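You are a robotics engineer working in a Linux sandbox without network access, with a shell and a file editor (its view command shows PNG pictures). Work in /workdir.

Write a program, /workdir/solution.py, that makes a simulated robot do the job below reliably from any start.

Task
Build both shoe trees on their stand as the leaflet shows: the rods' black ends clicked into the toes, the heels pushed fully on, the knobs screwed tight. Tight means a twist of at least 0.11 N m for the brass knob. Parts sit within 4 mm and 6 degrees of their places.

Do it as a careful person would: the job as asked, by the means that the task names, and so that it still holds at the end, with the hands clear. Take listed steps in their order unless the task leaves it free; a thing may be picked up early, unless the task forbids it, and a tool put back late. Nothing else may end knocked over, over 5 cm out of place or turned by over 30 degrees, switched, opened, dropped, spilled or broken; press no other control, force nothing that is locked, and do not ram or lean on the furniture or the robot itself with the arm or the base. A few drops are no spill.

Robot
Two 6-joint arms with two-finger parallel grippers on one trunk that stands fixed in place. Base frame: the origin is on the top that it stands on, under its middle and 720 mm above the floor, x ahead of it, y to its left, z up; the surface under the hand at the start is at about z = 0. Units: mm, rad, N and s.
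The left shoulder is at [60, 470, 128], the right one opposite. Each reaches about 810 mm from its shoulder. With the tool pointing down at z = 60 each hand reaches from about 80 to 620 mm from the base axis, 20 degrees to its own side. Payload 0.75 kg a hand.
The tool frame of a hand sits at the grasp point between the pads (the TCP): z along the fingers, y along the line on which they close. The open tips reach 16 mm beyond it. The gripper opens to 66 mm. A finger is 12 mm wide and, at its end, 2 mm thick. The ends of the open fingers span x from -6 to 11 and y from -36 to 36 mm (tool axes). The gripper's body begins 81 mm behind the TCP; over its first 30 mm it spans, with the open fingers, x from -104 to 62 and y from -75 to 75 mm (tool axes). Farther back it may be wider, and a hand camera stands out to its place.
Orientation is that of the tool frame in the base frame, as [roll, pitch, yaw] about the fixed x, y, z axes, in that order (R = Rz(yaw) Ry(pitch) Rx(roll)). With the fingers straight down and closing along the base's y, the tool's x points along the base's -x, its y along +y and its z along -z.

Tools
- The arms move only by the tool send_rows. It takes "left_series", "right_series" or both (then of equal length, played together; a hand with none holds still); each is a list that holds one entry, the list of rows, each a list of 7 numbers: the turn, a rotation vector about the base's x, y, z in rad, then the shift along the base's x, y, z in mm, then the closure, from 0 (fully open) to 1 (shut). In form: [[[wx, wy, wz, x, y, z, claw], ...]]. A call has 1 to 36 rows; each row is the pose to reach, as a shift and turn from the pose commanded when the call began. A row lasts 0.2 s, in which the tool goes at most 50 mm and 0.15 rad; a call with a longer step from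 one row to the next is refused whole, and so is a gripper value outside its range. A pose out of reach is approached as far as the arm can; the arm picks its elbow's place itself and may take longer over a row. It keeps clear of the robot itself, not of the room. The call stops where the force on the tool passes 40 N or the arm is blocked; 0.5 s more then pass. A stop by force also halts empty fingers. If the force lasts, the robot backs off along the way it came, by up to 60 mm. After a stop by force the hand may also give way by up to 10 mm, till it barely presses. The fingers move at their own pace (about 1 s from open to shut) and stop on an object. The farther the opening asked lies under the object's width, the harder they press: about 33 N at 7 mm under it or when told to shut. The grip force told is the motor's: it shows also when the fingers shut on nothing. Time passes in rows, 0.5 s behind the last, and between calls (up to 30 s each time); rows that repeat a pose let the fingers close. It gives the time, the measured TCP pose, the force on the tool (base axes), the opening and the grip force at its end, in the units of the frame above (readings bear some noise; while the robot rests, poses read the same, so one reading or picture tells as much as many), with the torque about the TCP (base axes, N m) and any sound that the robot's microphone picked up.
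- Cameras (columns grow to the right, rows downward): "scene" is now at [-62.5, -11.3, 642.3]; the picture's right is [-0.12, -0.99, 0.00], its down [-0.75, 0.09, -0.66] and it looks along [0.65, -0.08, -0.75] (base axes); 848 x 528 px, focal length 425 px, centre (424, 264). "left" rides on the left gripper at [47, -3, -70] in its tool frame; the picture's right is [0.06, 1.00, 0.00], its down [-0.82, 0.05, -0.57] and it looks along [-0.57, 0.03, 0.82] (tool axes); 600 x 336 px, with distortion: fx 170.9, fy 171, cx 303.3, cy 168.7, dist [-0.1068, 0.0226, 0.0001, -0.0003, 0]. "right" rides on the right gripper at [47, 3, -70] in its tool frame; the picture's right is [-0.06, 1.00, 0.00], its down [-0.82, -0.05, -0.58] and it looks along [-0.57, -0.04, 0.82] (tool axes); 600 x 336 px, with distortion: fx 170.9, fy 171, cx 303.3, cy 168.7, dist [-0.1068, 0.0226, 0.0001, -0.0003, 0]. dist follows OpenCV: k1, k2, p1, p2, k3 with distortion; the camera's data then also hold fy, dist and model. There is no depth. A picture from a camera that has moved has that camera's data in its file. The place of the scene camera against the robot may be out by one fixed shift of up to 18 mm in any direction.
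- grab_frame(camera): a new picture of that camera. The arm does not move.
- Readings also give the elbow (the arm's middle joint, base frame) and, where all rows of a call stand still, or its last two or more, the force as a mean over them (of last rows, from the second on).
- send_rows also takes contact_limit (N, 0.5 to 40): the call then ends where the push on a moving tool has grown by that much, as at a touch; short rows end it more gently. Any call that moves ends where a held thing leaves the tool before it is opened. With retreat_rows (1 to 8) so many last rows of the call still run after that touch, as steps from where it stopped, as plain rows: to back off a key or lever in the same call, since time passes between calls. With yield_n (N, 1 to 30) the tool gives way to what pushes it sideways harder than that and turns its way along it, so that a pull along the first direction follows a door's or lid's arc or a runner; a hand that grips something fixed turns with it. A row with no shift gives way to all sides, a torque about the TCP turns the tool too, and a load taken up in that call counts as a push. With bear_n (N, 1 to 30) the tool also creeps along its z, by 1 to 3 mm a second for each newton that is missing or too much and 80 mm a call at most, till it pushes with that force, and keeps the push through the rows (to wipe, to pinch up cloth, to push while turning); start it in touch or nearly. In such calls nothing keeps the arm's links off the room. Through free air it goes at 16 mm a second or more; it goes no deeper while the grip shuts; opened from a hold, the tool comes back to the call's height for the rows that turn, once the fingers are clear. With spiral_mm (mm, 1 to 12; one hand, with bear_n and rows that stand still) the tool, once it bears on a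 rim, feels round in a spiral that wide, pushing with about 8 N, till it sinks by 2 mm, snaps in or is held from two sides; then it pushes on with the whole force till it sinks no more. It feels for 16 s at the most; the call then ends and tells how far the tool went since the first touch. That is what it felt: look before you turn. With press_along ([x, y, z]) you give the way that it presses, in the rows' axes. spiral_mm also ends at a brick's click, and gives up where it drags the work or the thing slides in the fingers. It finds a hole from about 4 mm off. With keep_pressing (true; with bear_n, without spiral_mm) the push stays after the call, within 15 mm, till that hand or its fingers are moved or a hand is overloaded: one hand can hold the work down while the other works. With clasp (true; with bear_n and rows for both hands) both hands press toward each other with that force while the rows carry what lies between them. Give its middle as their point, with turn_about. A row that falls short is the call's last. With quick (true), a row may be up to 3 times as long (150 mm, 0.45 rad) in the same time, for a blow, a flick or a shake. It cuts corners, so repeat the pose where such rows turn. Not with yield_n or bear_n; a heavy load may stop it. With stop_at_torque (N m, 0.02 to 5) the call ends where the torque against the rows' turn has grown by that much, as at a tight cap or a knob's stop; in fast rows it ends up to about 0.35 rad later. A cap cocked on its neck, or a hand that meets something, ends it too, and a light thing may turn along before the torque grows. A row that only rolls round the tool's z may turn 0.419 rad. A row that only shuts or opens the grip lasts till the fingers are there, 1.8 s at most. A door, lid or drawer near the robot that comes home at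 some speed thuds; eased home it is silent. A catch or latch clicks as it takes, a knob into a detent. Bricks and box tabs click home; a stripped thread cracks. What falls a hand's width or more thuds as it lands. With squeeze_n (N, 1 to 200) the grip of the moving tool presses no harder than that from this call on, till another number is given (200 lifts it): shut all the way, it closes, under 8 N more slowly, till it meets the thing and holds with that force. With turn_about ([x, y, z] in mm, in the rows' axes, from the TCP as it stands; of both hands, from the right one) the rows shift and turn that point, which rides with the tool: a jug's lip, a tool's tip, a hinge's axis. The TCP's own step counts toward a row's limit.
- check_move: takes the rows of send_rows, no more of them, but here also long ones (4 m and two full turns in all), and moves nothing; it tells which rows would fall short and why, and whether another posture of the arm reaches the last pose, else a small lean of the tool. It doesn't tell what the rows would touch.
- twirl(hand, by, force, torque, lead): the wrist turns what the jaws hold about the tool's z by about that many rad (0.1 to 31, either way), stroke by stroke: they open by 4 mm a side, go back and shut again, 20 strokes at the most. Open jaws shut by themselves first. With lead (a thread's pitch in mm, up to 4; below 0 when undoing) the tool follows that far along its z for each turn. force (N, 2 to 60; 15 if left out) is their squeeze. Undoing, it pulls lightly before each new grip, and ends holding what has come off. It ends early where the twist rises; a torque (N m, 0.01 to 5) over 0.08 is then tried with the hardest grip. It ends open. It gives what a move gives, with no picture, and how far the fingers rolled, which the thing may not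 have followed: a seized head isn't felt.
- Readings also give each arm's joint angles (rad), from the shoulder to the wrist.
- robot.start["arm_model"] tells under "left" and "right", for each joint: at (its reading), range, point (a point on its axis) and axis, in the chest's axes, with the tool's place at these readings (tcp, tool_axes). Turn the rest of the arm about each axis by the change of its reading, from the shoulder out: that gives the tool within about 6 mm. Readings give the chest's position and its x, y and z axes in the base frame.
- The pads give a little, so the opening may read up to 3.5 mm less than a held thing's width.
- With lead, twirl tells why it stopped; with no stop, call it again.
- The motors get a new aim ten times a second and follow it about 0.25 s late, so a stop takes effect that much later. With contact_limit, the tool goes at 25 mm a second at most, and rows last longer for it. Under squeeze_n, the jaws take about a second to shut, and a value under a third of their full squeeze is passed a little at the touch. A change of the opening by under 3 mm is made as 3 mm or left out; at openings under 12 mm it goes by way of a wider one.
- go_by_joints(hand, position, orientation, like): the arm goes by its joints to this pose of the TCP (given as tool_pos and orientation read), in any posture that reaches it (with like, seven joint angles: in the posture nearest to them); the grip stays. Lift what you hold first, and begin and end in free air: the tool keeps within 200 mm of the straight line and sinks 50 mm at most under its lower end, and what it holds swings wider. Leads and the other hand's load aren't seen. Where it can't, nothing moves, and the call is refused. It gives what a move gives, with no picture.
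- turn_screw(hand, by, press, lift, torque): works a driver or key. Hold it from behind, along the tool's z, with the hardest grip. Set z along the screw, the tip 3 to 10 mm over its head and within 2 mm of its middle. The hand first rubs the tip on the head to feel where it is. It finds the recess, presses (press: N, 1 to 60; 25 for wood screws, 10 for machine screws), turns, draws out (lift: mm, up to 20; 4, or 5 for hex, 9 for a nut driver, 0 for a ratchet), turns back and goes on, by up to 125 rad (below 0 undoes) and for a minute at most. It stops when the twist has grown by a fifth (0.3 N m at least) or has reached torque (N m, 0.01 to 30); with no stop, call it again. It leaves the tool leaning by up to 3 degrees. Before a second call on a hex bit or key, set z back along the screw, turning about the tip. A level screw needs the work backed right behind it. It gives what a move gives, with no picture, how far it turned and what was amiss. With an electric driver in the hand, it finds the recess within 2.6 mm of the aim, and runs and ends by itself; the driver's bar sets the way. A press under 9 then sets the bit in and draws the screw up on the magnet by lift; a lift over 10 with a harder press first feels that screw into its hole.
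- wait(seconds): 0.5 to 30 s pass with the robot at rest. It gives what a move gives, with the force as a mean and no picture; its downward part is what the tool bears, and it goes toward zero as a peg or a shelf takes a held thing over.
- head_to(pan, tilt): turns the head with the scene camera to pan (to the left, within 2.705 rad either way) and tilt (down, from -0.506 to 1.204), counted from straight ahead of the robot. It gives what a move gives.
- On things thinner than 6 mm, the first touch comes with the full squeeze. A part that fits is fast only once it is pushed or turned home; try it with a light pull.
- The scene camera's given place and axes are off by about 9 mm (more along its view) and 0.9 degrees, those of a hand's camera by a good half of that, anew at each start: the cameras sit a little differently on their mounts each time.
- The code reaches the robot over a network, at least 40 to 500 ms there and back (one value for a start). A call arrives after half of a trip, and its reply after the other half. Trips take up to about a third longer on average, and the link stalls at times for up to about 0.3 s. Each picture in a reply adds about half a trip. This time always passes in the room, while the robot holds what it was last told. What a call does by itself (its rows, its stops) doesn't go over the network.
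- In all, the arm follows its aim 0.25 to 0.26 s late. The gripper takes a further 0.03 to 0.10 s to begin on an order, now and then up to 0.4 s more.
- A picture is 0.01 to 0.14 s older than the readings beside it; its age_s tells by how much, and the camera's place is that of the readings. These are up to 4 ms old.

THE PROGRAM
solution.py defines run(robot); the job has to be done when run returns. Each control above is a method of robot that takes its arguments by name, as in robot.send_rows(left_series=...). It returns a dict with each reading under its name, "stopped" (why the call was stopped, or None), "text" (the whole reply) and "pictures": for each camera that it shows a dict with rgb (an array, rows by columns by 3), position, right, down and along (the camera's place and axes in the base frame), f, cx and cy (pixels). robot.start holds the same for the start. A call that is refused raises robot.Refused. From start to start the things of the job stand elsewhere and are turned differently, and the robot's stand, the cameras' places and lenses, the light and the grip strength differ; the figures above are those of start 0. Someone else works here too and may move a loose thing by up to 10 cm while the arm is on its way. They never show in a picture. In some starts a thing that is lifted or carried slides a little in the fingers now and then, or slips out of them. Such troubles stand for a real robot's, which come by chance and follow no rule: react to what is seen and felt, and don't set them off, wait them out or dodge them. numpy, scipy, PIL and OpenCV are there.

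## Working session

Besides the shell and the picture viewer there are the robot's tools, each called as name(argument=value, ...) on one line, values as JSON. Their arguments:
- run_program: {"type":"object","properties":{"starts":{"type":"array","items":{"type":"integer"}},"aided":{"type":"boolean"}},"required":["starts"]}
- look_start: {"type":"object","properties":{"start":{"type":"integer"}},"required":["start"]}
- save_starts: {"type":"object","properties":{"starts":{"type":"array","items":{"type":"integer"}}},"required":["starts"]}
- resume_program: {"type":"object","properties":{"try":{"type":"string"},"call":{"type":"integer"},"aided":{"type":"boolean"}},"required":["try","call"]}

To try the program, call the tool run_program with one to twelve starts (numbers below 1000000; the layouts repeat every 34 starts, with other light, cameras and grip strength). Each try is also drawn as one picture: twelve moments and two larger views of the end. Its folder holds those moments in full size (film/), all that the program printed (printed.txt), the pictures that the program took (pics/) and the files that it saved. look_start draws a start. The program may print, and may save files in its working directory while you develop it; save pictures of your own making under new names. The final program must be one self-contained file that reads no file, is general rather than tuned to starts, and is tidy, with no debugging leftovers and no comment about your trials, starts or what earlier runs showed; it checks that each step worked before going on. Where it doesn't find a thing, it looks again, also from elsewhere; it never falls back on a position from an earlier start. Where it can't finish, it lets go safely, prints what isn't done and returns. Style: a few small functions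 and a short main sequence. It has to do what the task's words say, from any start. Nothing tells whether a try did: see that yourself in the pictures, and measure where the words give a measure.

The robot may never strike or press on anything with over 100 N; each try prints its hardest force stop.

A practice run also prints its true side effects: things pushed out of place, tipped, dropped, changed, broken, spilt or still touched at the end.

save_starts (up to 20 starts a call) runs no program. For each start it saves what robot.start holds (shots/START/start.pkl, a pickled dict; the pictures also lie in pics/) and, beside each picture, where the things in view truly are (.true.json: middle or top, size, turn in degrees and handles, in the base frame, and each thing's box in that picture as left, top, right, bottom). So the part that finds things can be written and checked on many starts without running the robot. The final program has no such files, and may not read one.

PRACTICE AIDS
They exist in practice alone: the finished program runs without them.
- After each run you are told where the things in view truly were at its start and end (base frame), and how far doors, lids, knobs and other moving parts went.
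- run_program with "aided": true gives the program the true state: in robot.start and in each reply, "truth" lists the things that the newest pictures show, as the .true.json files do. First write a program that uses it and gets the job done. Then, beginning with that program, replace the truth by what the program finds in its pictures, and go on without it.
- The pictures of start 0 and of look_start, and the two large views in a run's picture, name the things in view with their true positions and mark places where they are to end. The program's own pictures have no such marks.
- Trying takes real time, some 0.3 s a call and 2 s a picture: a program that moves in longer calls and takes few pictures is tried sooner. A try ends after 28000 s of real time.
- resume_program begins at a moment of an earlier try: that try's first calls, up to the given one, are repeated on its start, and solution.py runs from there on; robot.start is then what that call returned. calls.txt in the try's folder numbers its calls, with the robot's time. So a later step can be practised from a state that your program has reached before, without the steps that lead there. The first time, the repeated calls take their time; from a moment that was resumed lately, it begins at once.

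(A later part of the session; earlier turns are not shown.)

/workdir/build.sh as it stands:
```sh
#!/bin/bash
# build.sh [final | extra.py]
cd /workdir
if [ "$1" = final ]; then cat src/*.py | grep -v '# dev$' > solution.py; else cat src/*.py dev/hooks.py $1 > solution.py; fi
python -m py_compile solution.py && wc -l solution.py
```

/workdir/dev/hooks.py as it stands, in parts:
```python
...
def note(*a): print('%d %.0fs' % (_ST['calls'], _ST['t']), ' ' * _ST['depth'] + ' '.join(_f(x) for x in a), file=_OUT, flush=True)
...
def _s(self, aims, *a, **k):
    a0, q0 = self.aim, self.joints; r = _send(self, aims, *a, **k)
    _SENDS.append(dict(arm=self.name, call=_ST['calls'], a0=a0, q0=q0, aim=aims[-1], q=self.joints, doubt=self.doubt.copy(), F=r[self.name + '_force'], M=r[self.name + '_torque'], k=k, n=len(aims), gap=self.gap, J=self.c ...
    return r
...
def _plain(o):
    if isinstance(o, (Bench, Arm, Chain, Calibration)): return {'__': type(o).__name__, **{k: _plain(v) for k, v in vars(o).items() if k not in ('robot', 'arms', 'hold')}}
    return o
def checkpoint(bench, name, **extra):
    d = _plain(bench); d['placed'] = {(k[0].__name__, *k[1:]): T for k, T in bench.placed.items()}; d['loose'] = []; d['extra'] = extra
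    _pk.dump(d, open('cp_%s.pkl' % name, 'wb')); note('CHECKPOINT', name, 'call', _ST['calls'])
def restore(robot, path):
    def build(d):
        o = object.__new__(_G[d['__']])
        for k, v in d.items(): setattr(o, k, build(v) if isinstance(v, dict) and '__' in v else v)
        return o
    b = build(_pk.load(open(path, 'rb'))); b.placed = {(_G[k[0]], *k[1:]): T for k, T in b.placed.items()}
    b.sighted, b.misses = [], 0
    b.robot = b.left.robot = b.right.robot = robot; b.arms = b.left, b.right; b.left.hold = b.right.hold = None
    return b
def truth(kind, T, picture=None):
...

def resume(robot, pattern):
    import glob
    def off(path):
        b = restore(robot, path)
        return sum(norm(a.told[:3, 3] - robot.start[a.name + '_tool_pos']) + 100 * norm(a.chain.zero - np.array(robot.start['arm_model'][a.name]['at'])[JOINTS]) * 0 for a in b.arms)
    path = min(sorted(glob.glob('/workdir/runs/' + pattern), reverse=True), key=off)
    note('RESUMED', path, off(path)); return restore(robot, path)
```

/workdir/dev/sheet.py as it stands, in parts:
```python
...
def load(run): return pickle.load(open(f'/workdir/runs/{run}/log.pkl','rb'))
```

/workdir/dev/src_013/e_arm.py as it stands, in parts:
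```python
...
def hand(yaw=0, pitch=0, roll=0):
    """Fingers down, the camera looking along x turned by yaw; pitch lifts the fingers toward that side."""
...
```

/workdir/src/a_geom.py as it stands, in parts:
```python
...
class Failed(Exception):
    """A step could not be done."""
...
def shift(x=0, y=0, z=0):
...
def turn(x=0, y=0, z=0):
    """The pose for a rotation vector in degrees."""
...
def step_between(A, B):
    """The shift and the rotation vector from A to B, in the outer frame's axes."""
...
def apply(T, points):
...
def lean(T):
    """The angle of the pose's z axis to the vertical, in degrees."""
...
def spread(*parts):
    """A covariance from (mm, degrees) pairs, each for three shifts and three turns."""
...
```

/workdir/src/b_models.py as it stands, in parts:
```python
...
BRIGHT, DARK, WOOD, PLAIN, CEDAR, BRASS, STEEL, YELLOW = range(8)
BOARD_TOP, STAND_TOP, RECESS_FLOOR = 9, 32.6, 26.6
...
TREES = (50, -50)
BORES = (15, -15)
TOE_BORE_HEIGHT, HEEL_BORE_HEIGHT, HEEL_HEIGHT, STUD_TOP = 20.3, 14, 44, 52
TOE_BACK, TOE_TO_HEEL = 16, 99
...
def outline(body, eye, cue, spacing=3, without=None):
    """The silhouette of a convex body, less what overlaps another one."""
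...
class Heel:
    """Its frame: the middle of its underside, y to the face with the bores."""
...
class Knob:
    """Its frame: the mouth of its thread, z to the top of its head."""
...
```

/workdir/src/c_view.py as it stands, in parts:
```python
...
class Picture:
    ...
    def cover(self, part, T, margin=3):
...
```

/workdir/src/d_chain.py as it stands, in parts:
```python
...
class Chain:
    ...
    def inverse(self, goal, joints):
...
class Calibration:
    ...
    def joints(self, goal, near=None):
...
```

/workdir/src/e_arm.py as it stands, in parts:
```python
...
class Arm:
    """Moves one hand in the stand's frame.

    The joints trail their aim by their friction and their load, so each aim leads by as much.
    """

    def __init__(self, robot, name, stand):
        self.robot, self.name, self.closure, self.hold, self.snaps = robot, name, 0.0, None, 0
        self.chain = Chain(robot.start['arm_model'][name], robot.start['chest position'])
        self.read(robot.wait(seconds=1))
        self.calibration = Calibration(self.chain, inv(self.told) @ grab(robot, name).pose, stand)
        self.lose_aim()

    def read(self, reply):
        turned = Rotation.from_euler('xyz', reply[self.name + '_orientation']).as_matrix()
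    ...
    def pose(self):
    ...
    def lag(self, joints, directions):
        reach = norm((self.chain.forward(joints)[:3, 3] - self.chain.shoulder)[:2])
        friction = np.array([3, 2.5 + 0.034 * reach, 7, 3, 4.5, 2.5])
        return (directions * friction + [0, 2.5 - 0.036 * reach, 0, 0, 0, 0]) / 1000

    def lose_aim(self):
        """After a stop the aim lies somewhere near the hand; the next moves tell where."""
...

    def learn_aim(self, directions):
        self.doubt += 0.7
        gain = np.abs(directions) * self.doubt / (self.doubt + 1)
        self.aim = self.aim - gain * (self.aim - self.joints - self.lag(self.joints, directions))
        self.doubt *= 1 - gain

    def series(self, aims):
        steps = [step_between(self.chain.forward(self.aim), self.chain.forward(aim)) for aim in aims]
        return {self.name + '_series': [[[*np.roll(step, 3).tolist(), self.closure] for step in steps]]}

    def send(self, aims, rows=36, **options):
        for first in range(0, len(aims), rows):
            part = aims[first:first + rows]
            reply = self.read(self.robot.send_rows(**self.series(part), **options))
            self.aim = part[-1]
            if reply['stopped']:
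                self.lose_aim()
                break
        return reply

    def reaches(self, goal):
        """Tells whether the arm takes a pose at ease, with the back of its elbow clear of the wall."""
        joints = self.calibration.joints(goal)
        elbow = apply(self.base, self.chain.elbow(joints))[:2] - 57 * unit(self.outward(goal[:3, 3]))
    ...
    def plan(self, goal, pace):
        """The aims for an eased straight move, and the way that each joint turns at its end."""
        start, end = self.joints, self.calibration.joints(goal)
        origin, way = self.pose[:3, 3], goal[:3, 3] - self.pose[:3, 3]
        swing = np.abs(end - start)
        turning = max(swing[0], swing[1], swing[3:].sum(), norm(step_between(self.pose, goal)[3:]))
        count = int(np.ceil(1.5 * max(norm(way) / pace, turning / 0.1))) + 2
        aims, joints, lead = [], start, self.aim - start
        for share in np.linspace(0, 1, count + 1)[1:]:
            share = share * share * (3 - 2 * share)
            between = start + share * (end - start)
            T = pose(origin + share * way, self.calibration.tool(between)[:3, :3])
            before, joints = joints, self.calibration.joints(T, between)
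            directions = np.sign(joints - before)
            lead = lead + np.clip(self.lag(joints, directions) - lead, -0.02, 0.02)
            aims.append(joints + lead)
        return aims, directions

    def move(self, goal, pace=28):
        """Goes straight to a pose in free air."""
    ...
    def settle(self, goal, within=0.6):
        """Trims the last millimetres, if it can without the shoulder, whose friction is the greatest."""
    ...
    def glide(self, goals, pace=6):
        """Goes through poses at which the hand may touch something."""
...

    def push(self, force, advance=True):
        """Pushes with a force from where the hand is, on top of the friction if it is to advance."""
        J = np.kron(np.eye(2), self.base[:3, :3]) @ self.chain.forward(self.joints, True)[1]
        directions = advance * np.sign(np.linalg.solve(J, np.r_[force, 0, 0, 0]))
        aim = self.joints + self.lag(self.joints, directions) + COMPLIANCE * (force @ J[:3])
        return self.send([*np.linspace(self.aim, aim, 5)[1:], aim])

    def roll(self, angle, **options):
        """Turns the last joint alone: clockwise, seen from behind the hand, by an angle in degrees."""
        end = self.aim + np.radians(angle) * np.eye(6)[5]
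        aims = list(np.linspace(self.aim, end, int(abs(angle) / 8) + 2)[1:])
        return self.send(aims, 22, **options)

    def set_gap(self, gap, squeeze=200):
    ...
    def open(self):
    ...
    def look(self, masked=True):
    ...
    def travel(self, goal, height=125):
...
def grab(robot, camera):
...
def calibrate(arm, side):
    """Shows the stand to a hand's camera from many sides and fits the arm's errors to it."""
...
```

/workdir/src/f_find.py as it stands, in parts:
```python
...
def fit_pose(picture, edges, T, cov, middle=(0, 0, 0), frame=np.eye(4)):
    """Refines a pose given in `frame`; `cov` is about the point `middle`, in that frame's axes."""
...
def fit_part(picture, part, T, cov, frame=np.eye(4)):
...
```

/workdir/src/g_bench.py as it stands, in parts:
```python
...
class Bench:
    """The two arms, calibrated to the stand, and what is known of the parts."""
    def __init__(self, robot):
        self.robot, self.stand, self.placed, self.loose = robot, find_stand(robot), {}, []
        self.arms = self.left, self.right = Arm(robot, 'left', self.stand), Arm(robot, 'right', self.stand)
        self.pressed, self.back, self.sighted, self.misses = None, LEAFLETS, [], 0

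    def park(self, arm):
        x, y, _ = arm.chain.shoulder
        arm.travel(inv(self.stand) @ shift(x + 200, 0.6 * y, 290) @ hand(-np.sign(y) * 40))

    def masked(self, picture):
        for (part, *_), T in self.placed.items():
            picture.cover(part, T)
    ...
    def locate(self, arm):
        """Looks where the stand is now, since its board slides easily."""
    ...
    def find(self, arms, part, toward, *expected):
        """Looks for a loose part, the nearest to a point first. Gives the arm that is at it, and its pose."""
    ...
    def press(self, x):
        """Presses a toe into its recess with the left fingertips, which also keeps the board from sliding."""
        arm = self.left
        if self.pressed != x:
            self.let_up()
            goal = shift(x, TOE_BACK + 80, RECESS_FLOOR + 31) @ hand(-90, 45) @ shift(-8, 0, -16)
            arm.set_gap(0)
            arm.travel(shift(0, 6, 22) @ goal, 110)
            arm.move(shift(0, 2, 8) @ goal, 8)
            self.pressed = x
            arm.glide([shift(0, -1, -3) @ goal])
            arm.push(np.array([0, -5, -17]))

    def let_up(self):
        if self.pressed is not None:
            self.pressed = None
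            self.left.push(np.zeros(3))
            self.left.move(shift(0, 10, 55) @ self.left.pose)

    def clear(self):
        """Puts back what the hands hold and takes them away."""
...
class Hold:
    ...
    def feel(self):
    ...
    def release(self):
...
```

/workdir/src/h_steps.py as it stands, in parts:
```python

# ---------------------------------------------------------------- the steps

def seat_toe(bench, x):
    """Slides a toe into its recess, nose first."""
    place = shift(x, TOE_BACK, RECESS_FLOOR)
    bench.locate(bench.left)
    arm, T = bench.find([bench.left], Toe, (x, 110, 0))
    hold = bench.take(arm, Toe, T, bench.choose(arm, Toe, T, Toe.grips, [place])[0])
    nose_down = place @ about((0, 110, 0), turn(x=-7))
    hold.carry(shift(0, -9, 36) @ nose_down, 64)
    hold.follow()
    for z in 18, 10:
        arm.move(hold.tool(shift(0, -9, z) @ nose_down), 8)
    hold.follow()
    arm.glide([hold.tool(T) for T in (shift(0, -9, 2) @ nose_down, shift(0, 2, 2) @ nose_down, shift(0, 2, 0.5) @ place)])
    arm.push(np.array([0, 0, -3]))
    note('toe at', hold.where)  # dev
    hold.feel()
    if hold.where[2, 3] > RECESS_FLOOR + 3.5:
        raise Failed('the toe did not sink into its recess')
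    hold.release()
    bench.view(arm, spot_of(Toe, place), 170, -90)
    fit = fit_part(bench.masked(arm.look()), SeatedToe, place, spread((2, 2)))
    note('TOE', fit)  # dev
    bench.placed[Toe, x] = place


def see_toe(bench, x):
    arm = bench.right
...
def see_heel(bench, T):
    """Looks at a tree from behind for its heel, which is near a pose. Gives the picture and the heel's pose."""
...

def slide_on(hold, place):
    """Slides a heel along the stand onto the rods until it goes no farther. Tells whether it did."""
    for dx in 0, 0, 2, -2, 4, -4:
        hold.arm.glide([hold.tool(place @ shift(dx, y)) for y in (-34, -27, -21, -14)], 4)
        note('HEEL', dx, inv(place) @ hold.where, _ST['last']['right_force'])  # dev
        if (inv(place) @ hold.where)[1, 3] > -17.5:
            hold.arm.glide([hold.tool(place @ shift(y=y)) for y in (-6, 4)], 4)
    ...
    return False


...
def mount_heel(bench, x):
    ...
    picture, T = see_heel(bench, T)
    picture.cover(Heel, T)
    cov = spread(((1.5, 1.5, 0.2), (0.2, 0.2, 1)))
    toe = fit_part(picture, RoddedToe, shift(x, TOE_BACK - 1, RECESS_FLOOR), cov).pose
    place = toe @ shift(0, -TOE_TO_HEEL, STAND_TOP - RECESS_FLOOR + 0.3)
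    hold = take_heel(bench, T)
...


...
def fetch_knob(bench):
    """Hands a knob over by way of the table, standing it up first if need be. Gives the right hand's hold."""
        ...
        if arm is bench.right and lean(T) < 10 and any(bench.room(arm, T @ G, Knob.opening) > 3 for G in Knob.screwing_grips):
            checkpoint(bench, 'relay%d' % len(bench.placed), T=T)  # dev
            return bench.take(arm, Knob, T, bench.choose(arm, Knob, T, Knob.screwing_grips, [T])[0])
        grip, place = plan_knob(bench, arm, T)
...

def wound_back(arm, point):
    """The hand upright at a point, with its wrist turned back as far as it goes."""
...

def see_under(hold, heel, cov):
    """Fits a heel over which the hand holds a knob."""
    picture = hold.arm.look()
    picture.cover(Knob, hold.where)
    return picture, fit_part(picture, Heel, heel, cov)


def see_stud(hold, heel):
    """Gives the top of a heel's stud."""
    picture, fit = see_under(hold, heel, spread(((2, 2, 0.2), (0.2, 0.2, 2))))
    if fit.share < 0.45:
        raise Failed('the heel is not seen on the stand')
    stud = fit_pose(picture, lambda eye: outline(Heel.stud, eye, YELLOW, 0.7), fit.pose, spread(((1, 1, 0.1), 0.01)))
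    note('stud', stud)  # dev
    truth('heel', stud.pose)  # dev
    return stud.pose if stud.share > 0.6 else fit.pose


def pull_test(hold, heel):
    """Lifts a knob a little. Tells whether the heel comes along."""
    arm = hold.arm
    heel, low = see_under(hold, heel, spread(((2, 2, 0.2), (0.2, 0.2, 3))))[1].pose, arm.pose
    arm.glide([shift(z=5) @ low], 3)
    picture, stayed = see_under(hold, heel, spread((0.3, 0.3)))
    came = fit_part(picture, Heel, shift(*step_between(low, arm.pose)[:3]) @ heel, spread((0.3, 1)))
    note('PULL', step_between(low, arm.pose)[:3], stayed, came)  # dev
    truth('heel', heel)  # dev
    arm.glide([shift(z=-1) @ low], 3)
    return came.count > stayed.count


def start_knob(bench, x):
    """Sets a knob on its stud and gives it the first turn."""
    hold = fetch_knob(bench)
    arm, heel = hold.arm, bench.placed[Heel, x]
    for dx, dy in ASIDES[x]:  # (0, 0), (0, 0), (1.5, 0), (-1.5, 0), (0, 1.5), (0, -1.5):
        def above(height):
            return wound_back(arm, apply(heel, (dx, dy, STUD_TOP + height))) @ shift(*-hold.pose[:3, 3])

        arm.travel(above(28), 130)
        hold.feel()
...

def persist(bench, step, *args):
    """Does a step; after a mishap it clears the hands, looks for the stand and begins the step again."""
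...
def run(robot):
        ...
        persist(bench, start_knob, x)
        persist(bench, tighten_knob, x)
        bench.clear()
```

View /workdir/v/a.png

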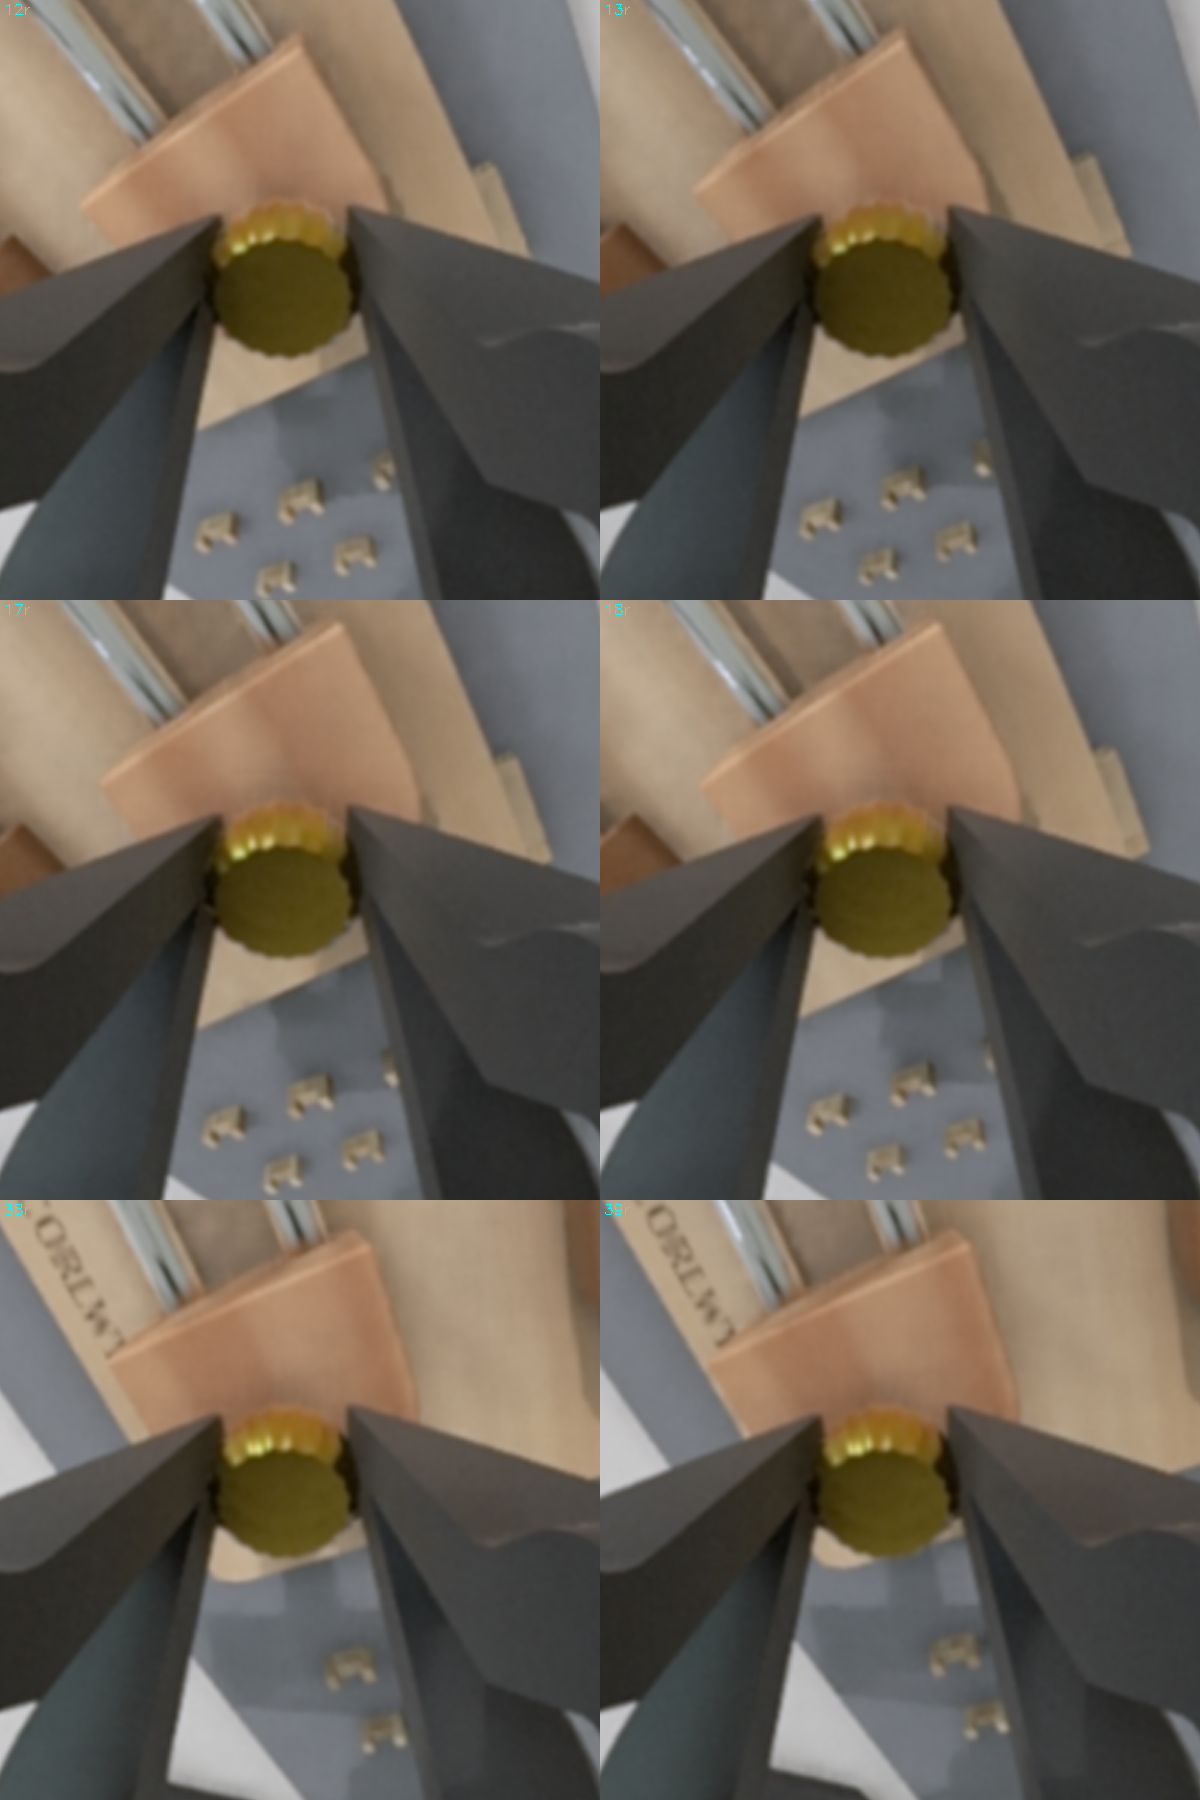

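```bash
cd /workdir
python - <<'E'
import re
p='src/e_arm.py'; s=open(p).read()
s=s.replace('''    The joints trail their aim by their friction and their load, so each aim leads by as much.
    """''','''    `aim` holds the commanded joint angles. The joints trail it by their friction
    and their load, so each aim leads by as much.
    """''')
s=s.replace('''        self.robot, self.name, self.closure, self.hold, self.snaps = robot, name, 0.0, None, 0
''','''        self.robot, self.name, self.closure, self.snaps = robot, name, 0.0, 0
        self.hold = self.other = self.pressing = None
''')
s=s.replace('''grab(robot, name).pose, stand)
        self.lose_aim()
''','''grab(robot, name).pose, stand)
        self.aim = self.chain.inverse(shift(*self.told[:3, 3]) @ hand(), self.joints)
        self.sag, self.doubt = np.zeros(6), np.full(6, 20.0)
''')
a=s.index("        return (directions * friction +"); b=s.index("    def series(")
s=s[:a]+'''        return (directions * friction + [0, 2.5 - 0.036 * reach, 9, 0, -18, 0]) / 1000 + self.sag

    def reset_aim(self):
        """A stop leaves the hand commanded to where it is."""
        self.aim, self.doubt = self.joints, np.full(6, 20.0)

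    def learn_sag(self, directions):
        """Learns from a free move how the joints trail. What is too much for sag is put down to the aim."""
        self.doubt += 0.7
        gain = np.abs(directions) * self.doubt / (self.doubt + 1)
        sag = self.sag + gain * (self.aim - self.joints - self.lag(self.joints, directions))
        self.sag, self.doubt = np.clip(sag, -0.03, 0.03), self.doubt * (1 - gain)
        self.aim = self.aim + self.sag - sag

'''+s[b:]
s=s.replace('''    def send(self, aims, rows=36, **options):
        for first''','''    def send(self, aims, rows=36, **options):
        self.pressing = None
        for first''')
s=s.replace('''            if reply['stopped']:
                self.lose_aim()
                break
''','''            if reply['stopped']:
                self.other.read(reply)
                self.reset_aim()
                self.other.reset_aim()
                if self.other.pressing is not None:
                    self.other.press(self.other.pressing)
                break
''')
s=s.replace('''            self.lose_aim()
            raise''','''            self.reset_aim()
            raise''').replace('learn_aim','learn_sag')
s=s.replace('''    def roll(self, angle, **options):
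        """Turns the last joint alone: clockwise, seen from behind the hand, by an angle in degrees."""
        end = self.aim + np.radians(angle) * np.eye(6)[5]
        aims = list(np.linspace(self.aim, end, int(abs(angle) / 8) + 2)[1:])
        return self.send(aims, 22, **options)
''','''    def press(self, force):
        """Pushes, and takes the push up again whenever a stop of the other hand ends it."""
        self.push(force)
        self.pressing = force

    def relax(self):
        self.push(np.zeros(3))

    def roll(self, angle, pace=8, **options):
        """Turns the last joint alone, clockwise as seen from behind the hand. Gives the degrees that it went."""
        start, end = self.joints[5], self.aim + np.radians(angle) * np.eye(6)[5]
        self.send(list(np.linspace(self.aim, end, int(abs(angle) / pace) + 2)[1:]), 176 // pace, **options)
        return np.degrees(self.joints[5] - start)
''')
s=s.replace('''    def push(self, force, advance=True):
        """Pushes with a force from where the hand is, on top of the friction if it is to advance."""''','''    def push(self, force):
        """Pushes from where the hand is, with a force on top of the friction."""''').replace("directions = advance * np.sign","directions = np.sign")
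open(p,'w').write(s)

p='src/g_bench.py'; s=open(p).read()
s=s.replace('''        self.pressed, self.back''','''        self.left.other, self.right.other = self.right, self.left
        self.pressed, self.back''')
s=s.replace("arm.push(np.array([0, -5, -17]))","arm.press(np.array([0, -5, -17]))").replace(".push(np.zeros(3))",".relax()")
open(p,'w').write(s)

p='src/h_steps.py'; s=open(p).read()
a=s.index("def see_under("); b=s.index("def persist(")
s=s[:a]+'''def see_under(hold, heel, cov):
    """Fits a heel over which the hand holds a knob."""
    picture = hold.arm.look()
    picture.cover(Knob, hold.where)
    return picture, fit_part(picture, Heel, heel, cov)


def see_stud(hold, heel):
    """Gives a heel's pose as its stud shows it."""
    picture, fit = see_under(hold, heel, spread(((2, 2, 0.2), (0.2, 0.2, 2))))
    if fit.share < 0.45:
        raise Failed('the heel is not seen on the stand')
    stud = fit_pose(picture, lambda eye: outline(Heel.stud, eye, YELLOW, 0.7), fit.pose, spread(((1, 1, 0.1), 0.01)))
    note('stud', stud)  # dev
    truth('heel', stud.pose)  # dev
    return stud.pose if stud.share > 0.6 else fit.pose


def has_caught(hold, heel):
    """Lifts a knob and draws it back a little. Tells whether the heel comes along."""
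    arm = hold.arm
    heel, low = see_under(hold, heel, spread(((2, 2, 0.2), (0.2, 0.2, 3))))[1].pose, arm.pose
    arm.glide([shift(0, y, 4.5) @ low for y in (0, -5)], 3)
    picture, stayed = see_under(hold, heel, spread((0.4, 0.5)))
    came = fit_part(picture, Heel, shift(*step_between(low, arm.pose)[:3]) @ heel, spread((0.4, 1)))
    note('PULL', step_between(low, arm.pose)[:3], stayed, came)  # dev
    truth('heel', heel)  # dev
    return came.count > stayed.count


def start_knob(bench, x):
    """Sets a knob on its stud and gives it the first turn."""
    hold = fetch_knob(bench)
    arm, heel = hold.arm, bench.placed[Heel, x]
    for aside in (0, 0), (0, 0), (1.5, 1), (-1.5, 1), (0, -2):
        def above(height):
            return wound_back(arm, apply(heel, (*aside, STUD_TOP + height))) @ shift(*-hold.pose[:3, 3])

        arm.travel(above(28), 130)
        hold.feel()
        heel = see_stud(hold, heel)
        for height in 16, 6:
            arm.move(above(height), 8)
        arm.glide([above(-4)], 4)
        note('KNOB', aside, inv(heel) @ hold.where, _ST['last']['right_force'], arm.gap)  # dev
        truth('knob', hold.where, arm.look())  # dev
        arm.roll(320)
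        note('KNOB rolled', inv(heel) @ hold.where, _ST['last']['right_force'], _ST['last']['right_torque'], arm.gap)  # dev
        hold.feel()
        low = arm.pose
        if has_caught(hold, heel):
            arm.glide([shift(0, 1, 1) @ low, low], 3)
            bench.placed[Knob, x] = heel @ shift(z=HEEL_HEIGHT + 3)
            return hold.release()
    raise Failed('the knob did not catch its thread')


def see_tree(bench, x):
    """Looks at a tree with its heel on. Gives the picture, the toe's pose and the heel's."""
    picture, heel = see_heel(bench, bench.placed[Heel, x])
    bench.placed[Heel, x] = heel
    return picture, fit_rodded_toe(picture, x, heel), heel


def grip_knob(arm, goal):
    arm.move(goal, 8)
    arm.settle(goal, 0.8)
    arm.relax()
    arm.set_gap(0)
    if abs(arm.gap + 1.5 - Knob.width) > 4:
        arm.set_gap(Knob.opening)
        raise Failed('the knob is not on its stud')


def true_up(bench, x, always=False):
    """Brings a tree in line with its recess and its heel fully on, by the knob, unless they are so already."""
    arm = bench.right
    for tries_left in 3, 2, 1, 0:
        _, toe, heel = see_tree(bench, x)
        aside, short = abs(heel[0, 3] - x), -TOE_TO_HEEL - (inv(toe) @ heel)[1, 3]
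        note('TREE', toe, heel, aside, short)  # dev
        truth('heel', heel)  # dev
        if max(aside, short) < (2 if tries_left else 3.5) and not always:
            return
        always = False
        goal = shift(*heel[:2, 3], KNOB_GRIP_HEIGHT) @ hand(90)
        arm.set_gap(Knob.opening)
        arm.travel(shift(z=30) @ goal, 130)
        grip_knob(arm, goal)
        arm.glide([shift(x, y, KNOB_GRIP_HEIGHT - 0.5) @ hand(90) for y in (heel[1, 3], HEEL_PLACE + 3)], 3)
        note('TRUED', arm.pose, _ST['last']['right_force'])  # dev
        arm.relax()
        arm.set_gap(Knob.opening)
        bench.placed[Heel, x] = shift(x, HEEL_PLACE, STAND_TOP)
        arm.move(shift(z=40) @ arm.pose)
        bench.locate(arm)
    raise Failed('the tree does not stay in line with its heel fully on')


def screw_down(arm, goal):
    """Turns a knob stroke by stroke, till a fresh grip moves it no farther at the tightening torque."""
    for _ in range(14):
        grip_knob(arm, goal)
        turned = arm.roll(320, 5, stop_at_torque=TIGHT)
        note('STROKE', turned, step_between(goal, arm.pose)[:3], _ST['last']['right_force'], str(_ST['last']['right_torque']), arm.gap)  # dev
        truth('knob', arm.pose @ shift(z=20) @ turn(x=180), arm.look())  # dev
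        arm.set_gap(40)
        if turned < 30:
            return
        arm.roll(-turned)
    raise Failed('the knob does not come tight')


def tighten_knob(bench, x):
    arm = bench.right
    true_up(bench, x)
    goal = wound_back(arm, np.array([x, HEEL_PLACE, KNOB_GRIP_HEIGHT]))
    arm.set_gap(Knob.opening)
    arm.travel(shift(z=30) @ goal, 130)
    arm.move(shift(z=8) @ goal, 8)
    screw_down(arm, goal)
    arm.move(shift(z=40) @ arm.pose)
    true_up(bench, x, always=True)
    picture, _, heel = see_tree(bench, x)
    fit = fit_part(picture, Knob, heel @ shift(z=HEEL_HEIGHT + 2), spread(((0.3, 0.3, 2), 0.2)))
    note('SEAT', fit, (inv(heel) @ fit.pose)[2, 3] - HEEL_HEIGHT)  # dev
    truth('knob', fit.pose)  # dev
    if fit.share < 0.4 or (inv(heel) @ fit.pose)[2, 3] > HEEL_HEIGHT + 3:
        raise Failed('the knob is not down on its heel')


'''+s[b:]
s=s.replace('''    picture.cover(Heel, T)
    cov = spread(((1.5, 1.5, 0.2), (0.2, 0.2, 1)))
    toe = fit_part(picture, RoddedToe, shift(x, TOE_BACK - 1, RECESS_FLOOR), cov).pose
    place = toe @ shift''','''    place = fit_rodded_toe(picture, x, T) @ shift''')
s=s.replace('''def slide_on(''','''def fit_rodded_toe(picture, x, heel):
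    """Gives the pose of a toe with its rods, from a picture that also shows a heel."""
    free = picture.free.copy()
    picture.cover(Heel, heel)
    fit = fit_part(picture, RoddedToe, shift(x, TOE_BACK - 1, RECESS_FLOOR), spread(((1.5, 1.5, 0.2), (0.2, 0.2, 1))))
    picture.free = free
    return fit.pose


def slide_on(''')
s=s.replace('''# ---------------------------------------------------------------- the steps
''','''# ---------------------------------------------------------------- the steps

HEEL_PLACE = TOE_BACK - TOE_TO_HEEL
KNOB_GRIP_HEIGHT = STAND_TOP + HEEL_HEIGHT + 20
TIGHT = 0.16  # N m

''')
s=s.replace('''        persist(bench, tighten_knob, x)
        bench.clear()
''','''        checkpoint(bench, 'started%d' % x)  # dev
        persist(bench, tighten_knob, x)
        bench.clear()
''')
open(p,'w').write(s)

p='dev/hooks.py'; s=open(p).read()
s=s.replace("('robot', 'arms', 'hold')","('robot', 'arms', 'hold', 'other')").replace("b.left.hold = b.right.hold = None","b.left.hold = b.right.hold = None; b.left.other, b.right.other = b.right, b.left")
s=s.replace("doubt=self.doubt.copy(),","doubt=self.doubt.copy(), sag=self.sag.copy(),")
open(p,'w').write(s)
E
grep -n "lose_aim\|learn_aim" src/*.py; grep -h " TOE Fit" runs/01[3-5]*/log.txt | cut -c1-150; ./build.sh; cat dev/core.py | grep -n note
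```

```text
83 226s  TOE Fit(0.90 n73 <49.2 17.8 26.1 | h-0.7 z(0.3 -2.4 +)> [-0.1  0.9  1.5  2.4  0.3 -0.7])
118 288s  TOE Fit(0.83 n68 <-50.6 17.1 26.2 | h0.4 z(0.7 -1.1 +)> [-0.7  0.7  0.5  1.1  0.7  0.4])
83 228s  TOE Fit(0.77 n63 <49.8 17.4 26.2 | h-0.3 z(-0.6 -2.1 +)> [-0.1  0.6  1.4  2.1 -0.6 -0.3])
118 291s  TOE Fit(0.80 n66 <-51.1 17.4 26.0 | h0.0 z(0.9 -2.0 +)> [-0.8  0.7  1.   2.   0.9  0.1])
259 611s  TOE Fit(0.86 n71 <50.0 16.9 26.9 | h0.6 z(-1.5 -0.5 +)> [-1.   0.7  0.7  0.5 -1.5  0.6])
86 206s  TOE Fit(0.85 n69 <49.1 17.9 26.4 | h-0.3 z(0.5 -2.3 +)> [-0.5  1.1  1.7  2.3  0.5 -0.3])
123 262s  TOE Fit(0.83 n67 <-51.7 17.7 26.1 | h-0.5 z(0.3 -2.5 +)> [-1.2  0.8  1.6  2.5  0.3 -0.5])
1768 solution.py
```

```bash
cd /workdir; python - <<'E'
p='src/g_bench.py'; s=open(p).read()
s=s.replace('''        if self.pressed != x:
            self.let_up()
''','''        if self.pressed != x:
            self.clear()
            self.locate(self.right)
''')
s=s.replace('''        x, y, _ = arm.chain.shoulder
        arm.travel(inv(self.stand) @ shift(x + 200, 0.6 * y, 290) @ hand(-np.sign(y) * 40))
''','''        x, y, _ = arm.chain.shoulder
        goal = inv(self.stand) @ shift(x + 200, 0.6 * y, 290) @ hand(-np.sign(y) * 40)
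        if norm(step_between(arm.pose, goal)[:3]) > 25:
            arm.travel(goal)
''')
open(p,'w').write(s)

p='src/h_steps.py'; s=open(p).read()
s=s.replace('''    bench.locate(bench.left)
    arm, T = bench.find([bench.left], Toe''','''    bench.locate(bench.left)
    arm, T = bench.find([bench.left], Toe''')
s=s.replace('''    note('TOE', fit)  # dev
''','''    note('TOE', fit)  # dev
    truth('toe', fit.pose)  # dev
    if fit.share < 0.55 or norm(step_between(place, fit.pose)[:3]) > 4 or lean(fit.pose) > 5:
        raise Failed('the toe does not lie in its recess')
''')
s=s.replace('''    hold = fetch_knob(bench)
''','''    bench.clear()
    bench.locate(bench.right)
    hold = fetch_knob(bench)
''')
s=s.replace('''    """Looks at a tree with its heel on. Gives the picture, the toe's pose and the heel's."""
''','''    """Looks at a tree with its heel on. Gives the picture, the toe's pose and the heel's."""
    bench.locate(bench.right)
''')
s=s.replace('''        arm.move(shift(z=40) @ arm.pose)
        bench.locate(arm)
''','''        arm.move(shift(z=40) @ arm.pose)
''')
a=s.index("def persist(")
s=s[:a]+'''# ---------------------------------------------------------------- the job

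def calibrate_arms(bench):
    for arm, side in (bench.left, 1), (bench.right, -1):
        bench.clear()
        if not (calibrate(arm, side) or calibrate(arm, side)):
            raise Failed(f'the {arm.name} arm could not be calibrated')
    bench.clear()


def steps():
    """What is to be done, in the leaflet's order, each with its function and that one's arguments."""
    trees = dict(zip(TREES, ('far', 'near')))
    yield 'getting to know the stand', calibrate_arms
    for x, tree in trees.items():
        yield f'seating the {tree} toe', seat_toe, x
    for x, tree in trees.items():
        for side, which in zip(BORES, ('first', 'second')):
            yield f'clicking the {which} rod into the {tree} toe', insert_rod, x, side
    for x, tree in trees.items():
        yield f'pushing the {tree} heel on', mount_heel, x
    for x, tree in trees.items():
        yield f'starting the {tree} knob', start_knob, x
        yield f'tightening the {tree} knob', tighten_knob, x
    for x, tree in trees.items():
        yield f'checking the {tree} tree', true_up, x


def persist(bench, step, *args):
    """Does a step; after a mishap it clears the hands and begins the step again."""
    for tries_left in range(6, -1, -1):
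        try:
            return step(bench, *args)
        except (Failed, bench.robot.Refused) as reason:
            note('MISHAP', str(reason))  # dev
            if not tries_left:
                raise
            bench.clear()


def run(robot):
    todo, bench = list(steps()), None
    try:
        bench = Bench(robot)
        while todo:
            persist(bench, *todo[0][1:])
            todo.pop(0)
            checkpoint(bench, str(len(todo)))  # dev
        print('Both shoe trees are built.')
    except (Failed, robot.Refused) as reason:
        print(f'Gave up: {reason}. Not done:', ', '.join(name for name, *_ in todo))
    if bench is not None:
        bench.clear()
'''
s=s.replace("        checkpoint(bench, 'relay%d' % len(bench.placed), T=T)  # dev\n","")
s=s.replace("            checkpoint(bench, 'relay%d' % len(bench.placed), T=T)  # dev\n","")
open(p,'w').write(s)
E
grep -n -A3 "screwing_grips):" src/h_steps.py; ./build.sh; cat > dev/go.py <<'E'
def dev_run(robot):
    import glob
    bench, path = resume(robot, '*/cp_*.pkl')
    todo = list(steps())[-int(path.split('cp_')[1][:-4]):]
    while todo:
        persist(bench, *todo[0][1:])
        todo.pop(0)
        checkpoint(bench, str(len(todo)))
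    bench.clear()
E
python - <<'E'
p='/workdir/dev/hooks.py'; s=open(p).read()
a=s.index("def resume(")
s=s[:a]+'''def resume(robot, pattern):
    import glob
    def off(path):
        d = _pk.load(open(path, 'rb'))
        return sum(norm(d[n]['told'][:3, 3] - robot.start[n + '_tool_pos']) for n in ('left', 'right')) + abs(d.get('time', 0) - robot.start['time'])
    path = min(sorted(glob.glob('/workdir/runs/' + pattern), reverse=True), key=off)
    note('RESUMED', path, off(path)); return restore(robot, path), path
'''
s=s.replace("d['extra'] = extra","d['extra'] = extra; d['time'] = _ST['t']")
open(p,'w').write(s)
E
./build.sh
```

```text
198:        if arm is bench.right and lean(T) < 10 and any(bench.room(arm, T @ G, Knob.opening) > 3 for G in Knob.screwing_grips):
199-                return bench.take(arm, Knob, T, bench.choose(arm, Knob, T, Knob.screwing_grips, [T])[0])
200-        grip, place = plan_knob(bench, arm, T)
201-        bench.take(arm, Knob, T, grip).put_down(place, 95 if lean(T) < 20 else 50)
1787 solution.py
1787 solution.py
```

```bash
cd /workdir; sed -i '199s/^    //' src/h_steps.py; ./build.sh
```

```text
1787 solution.py
```

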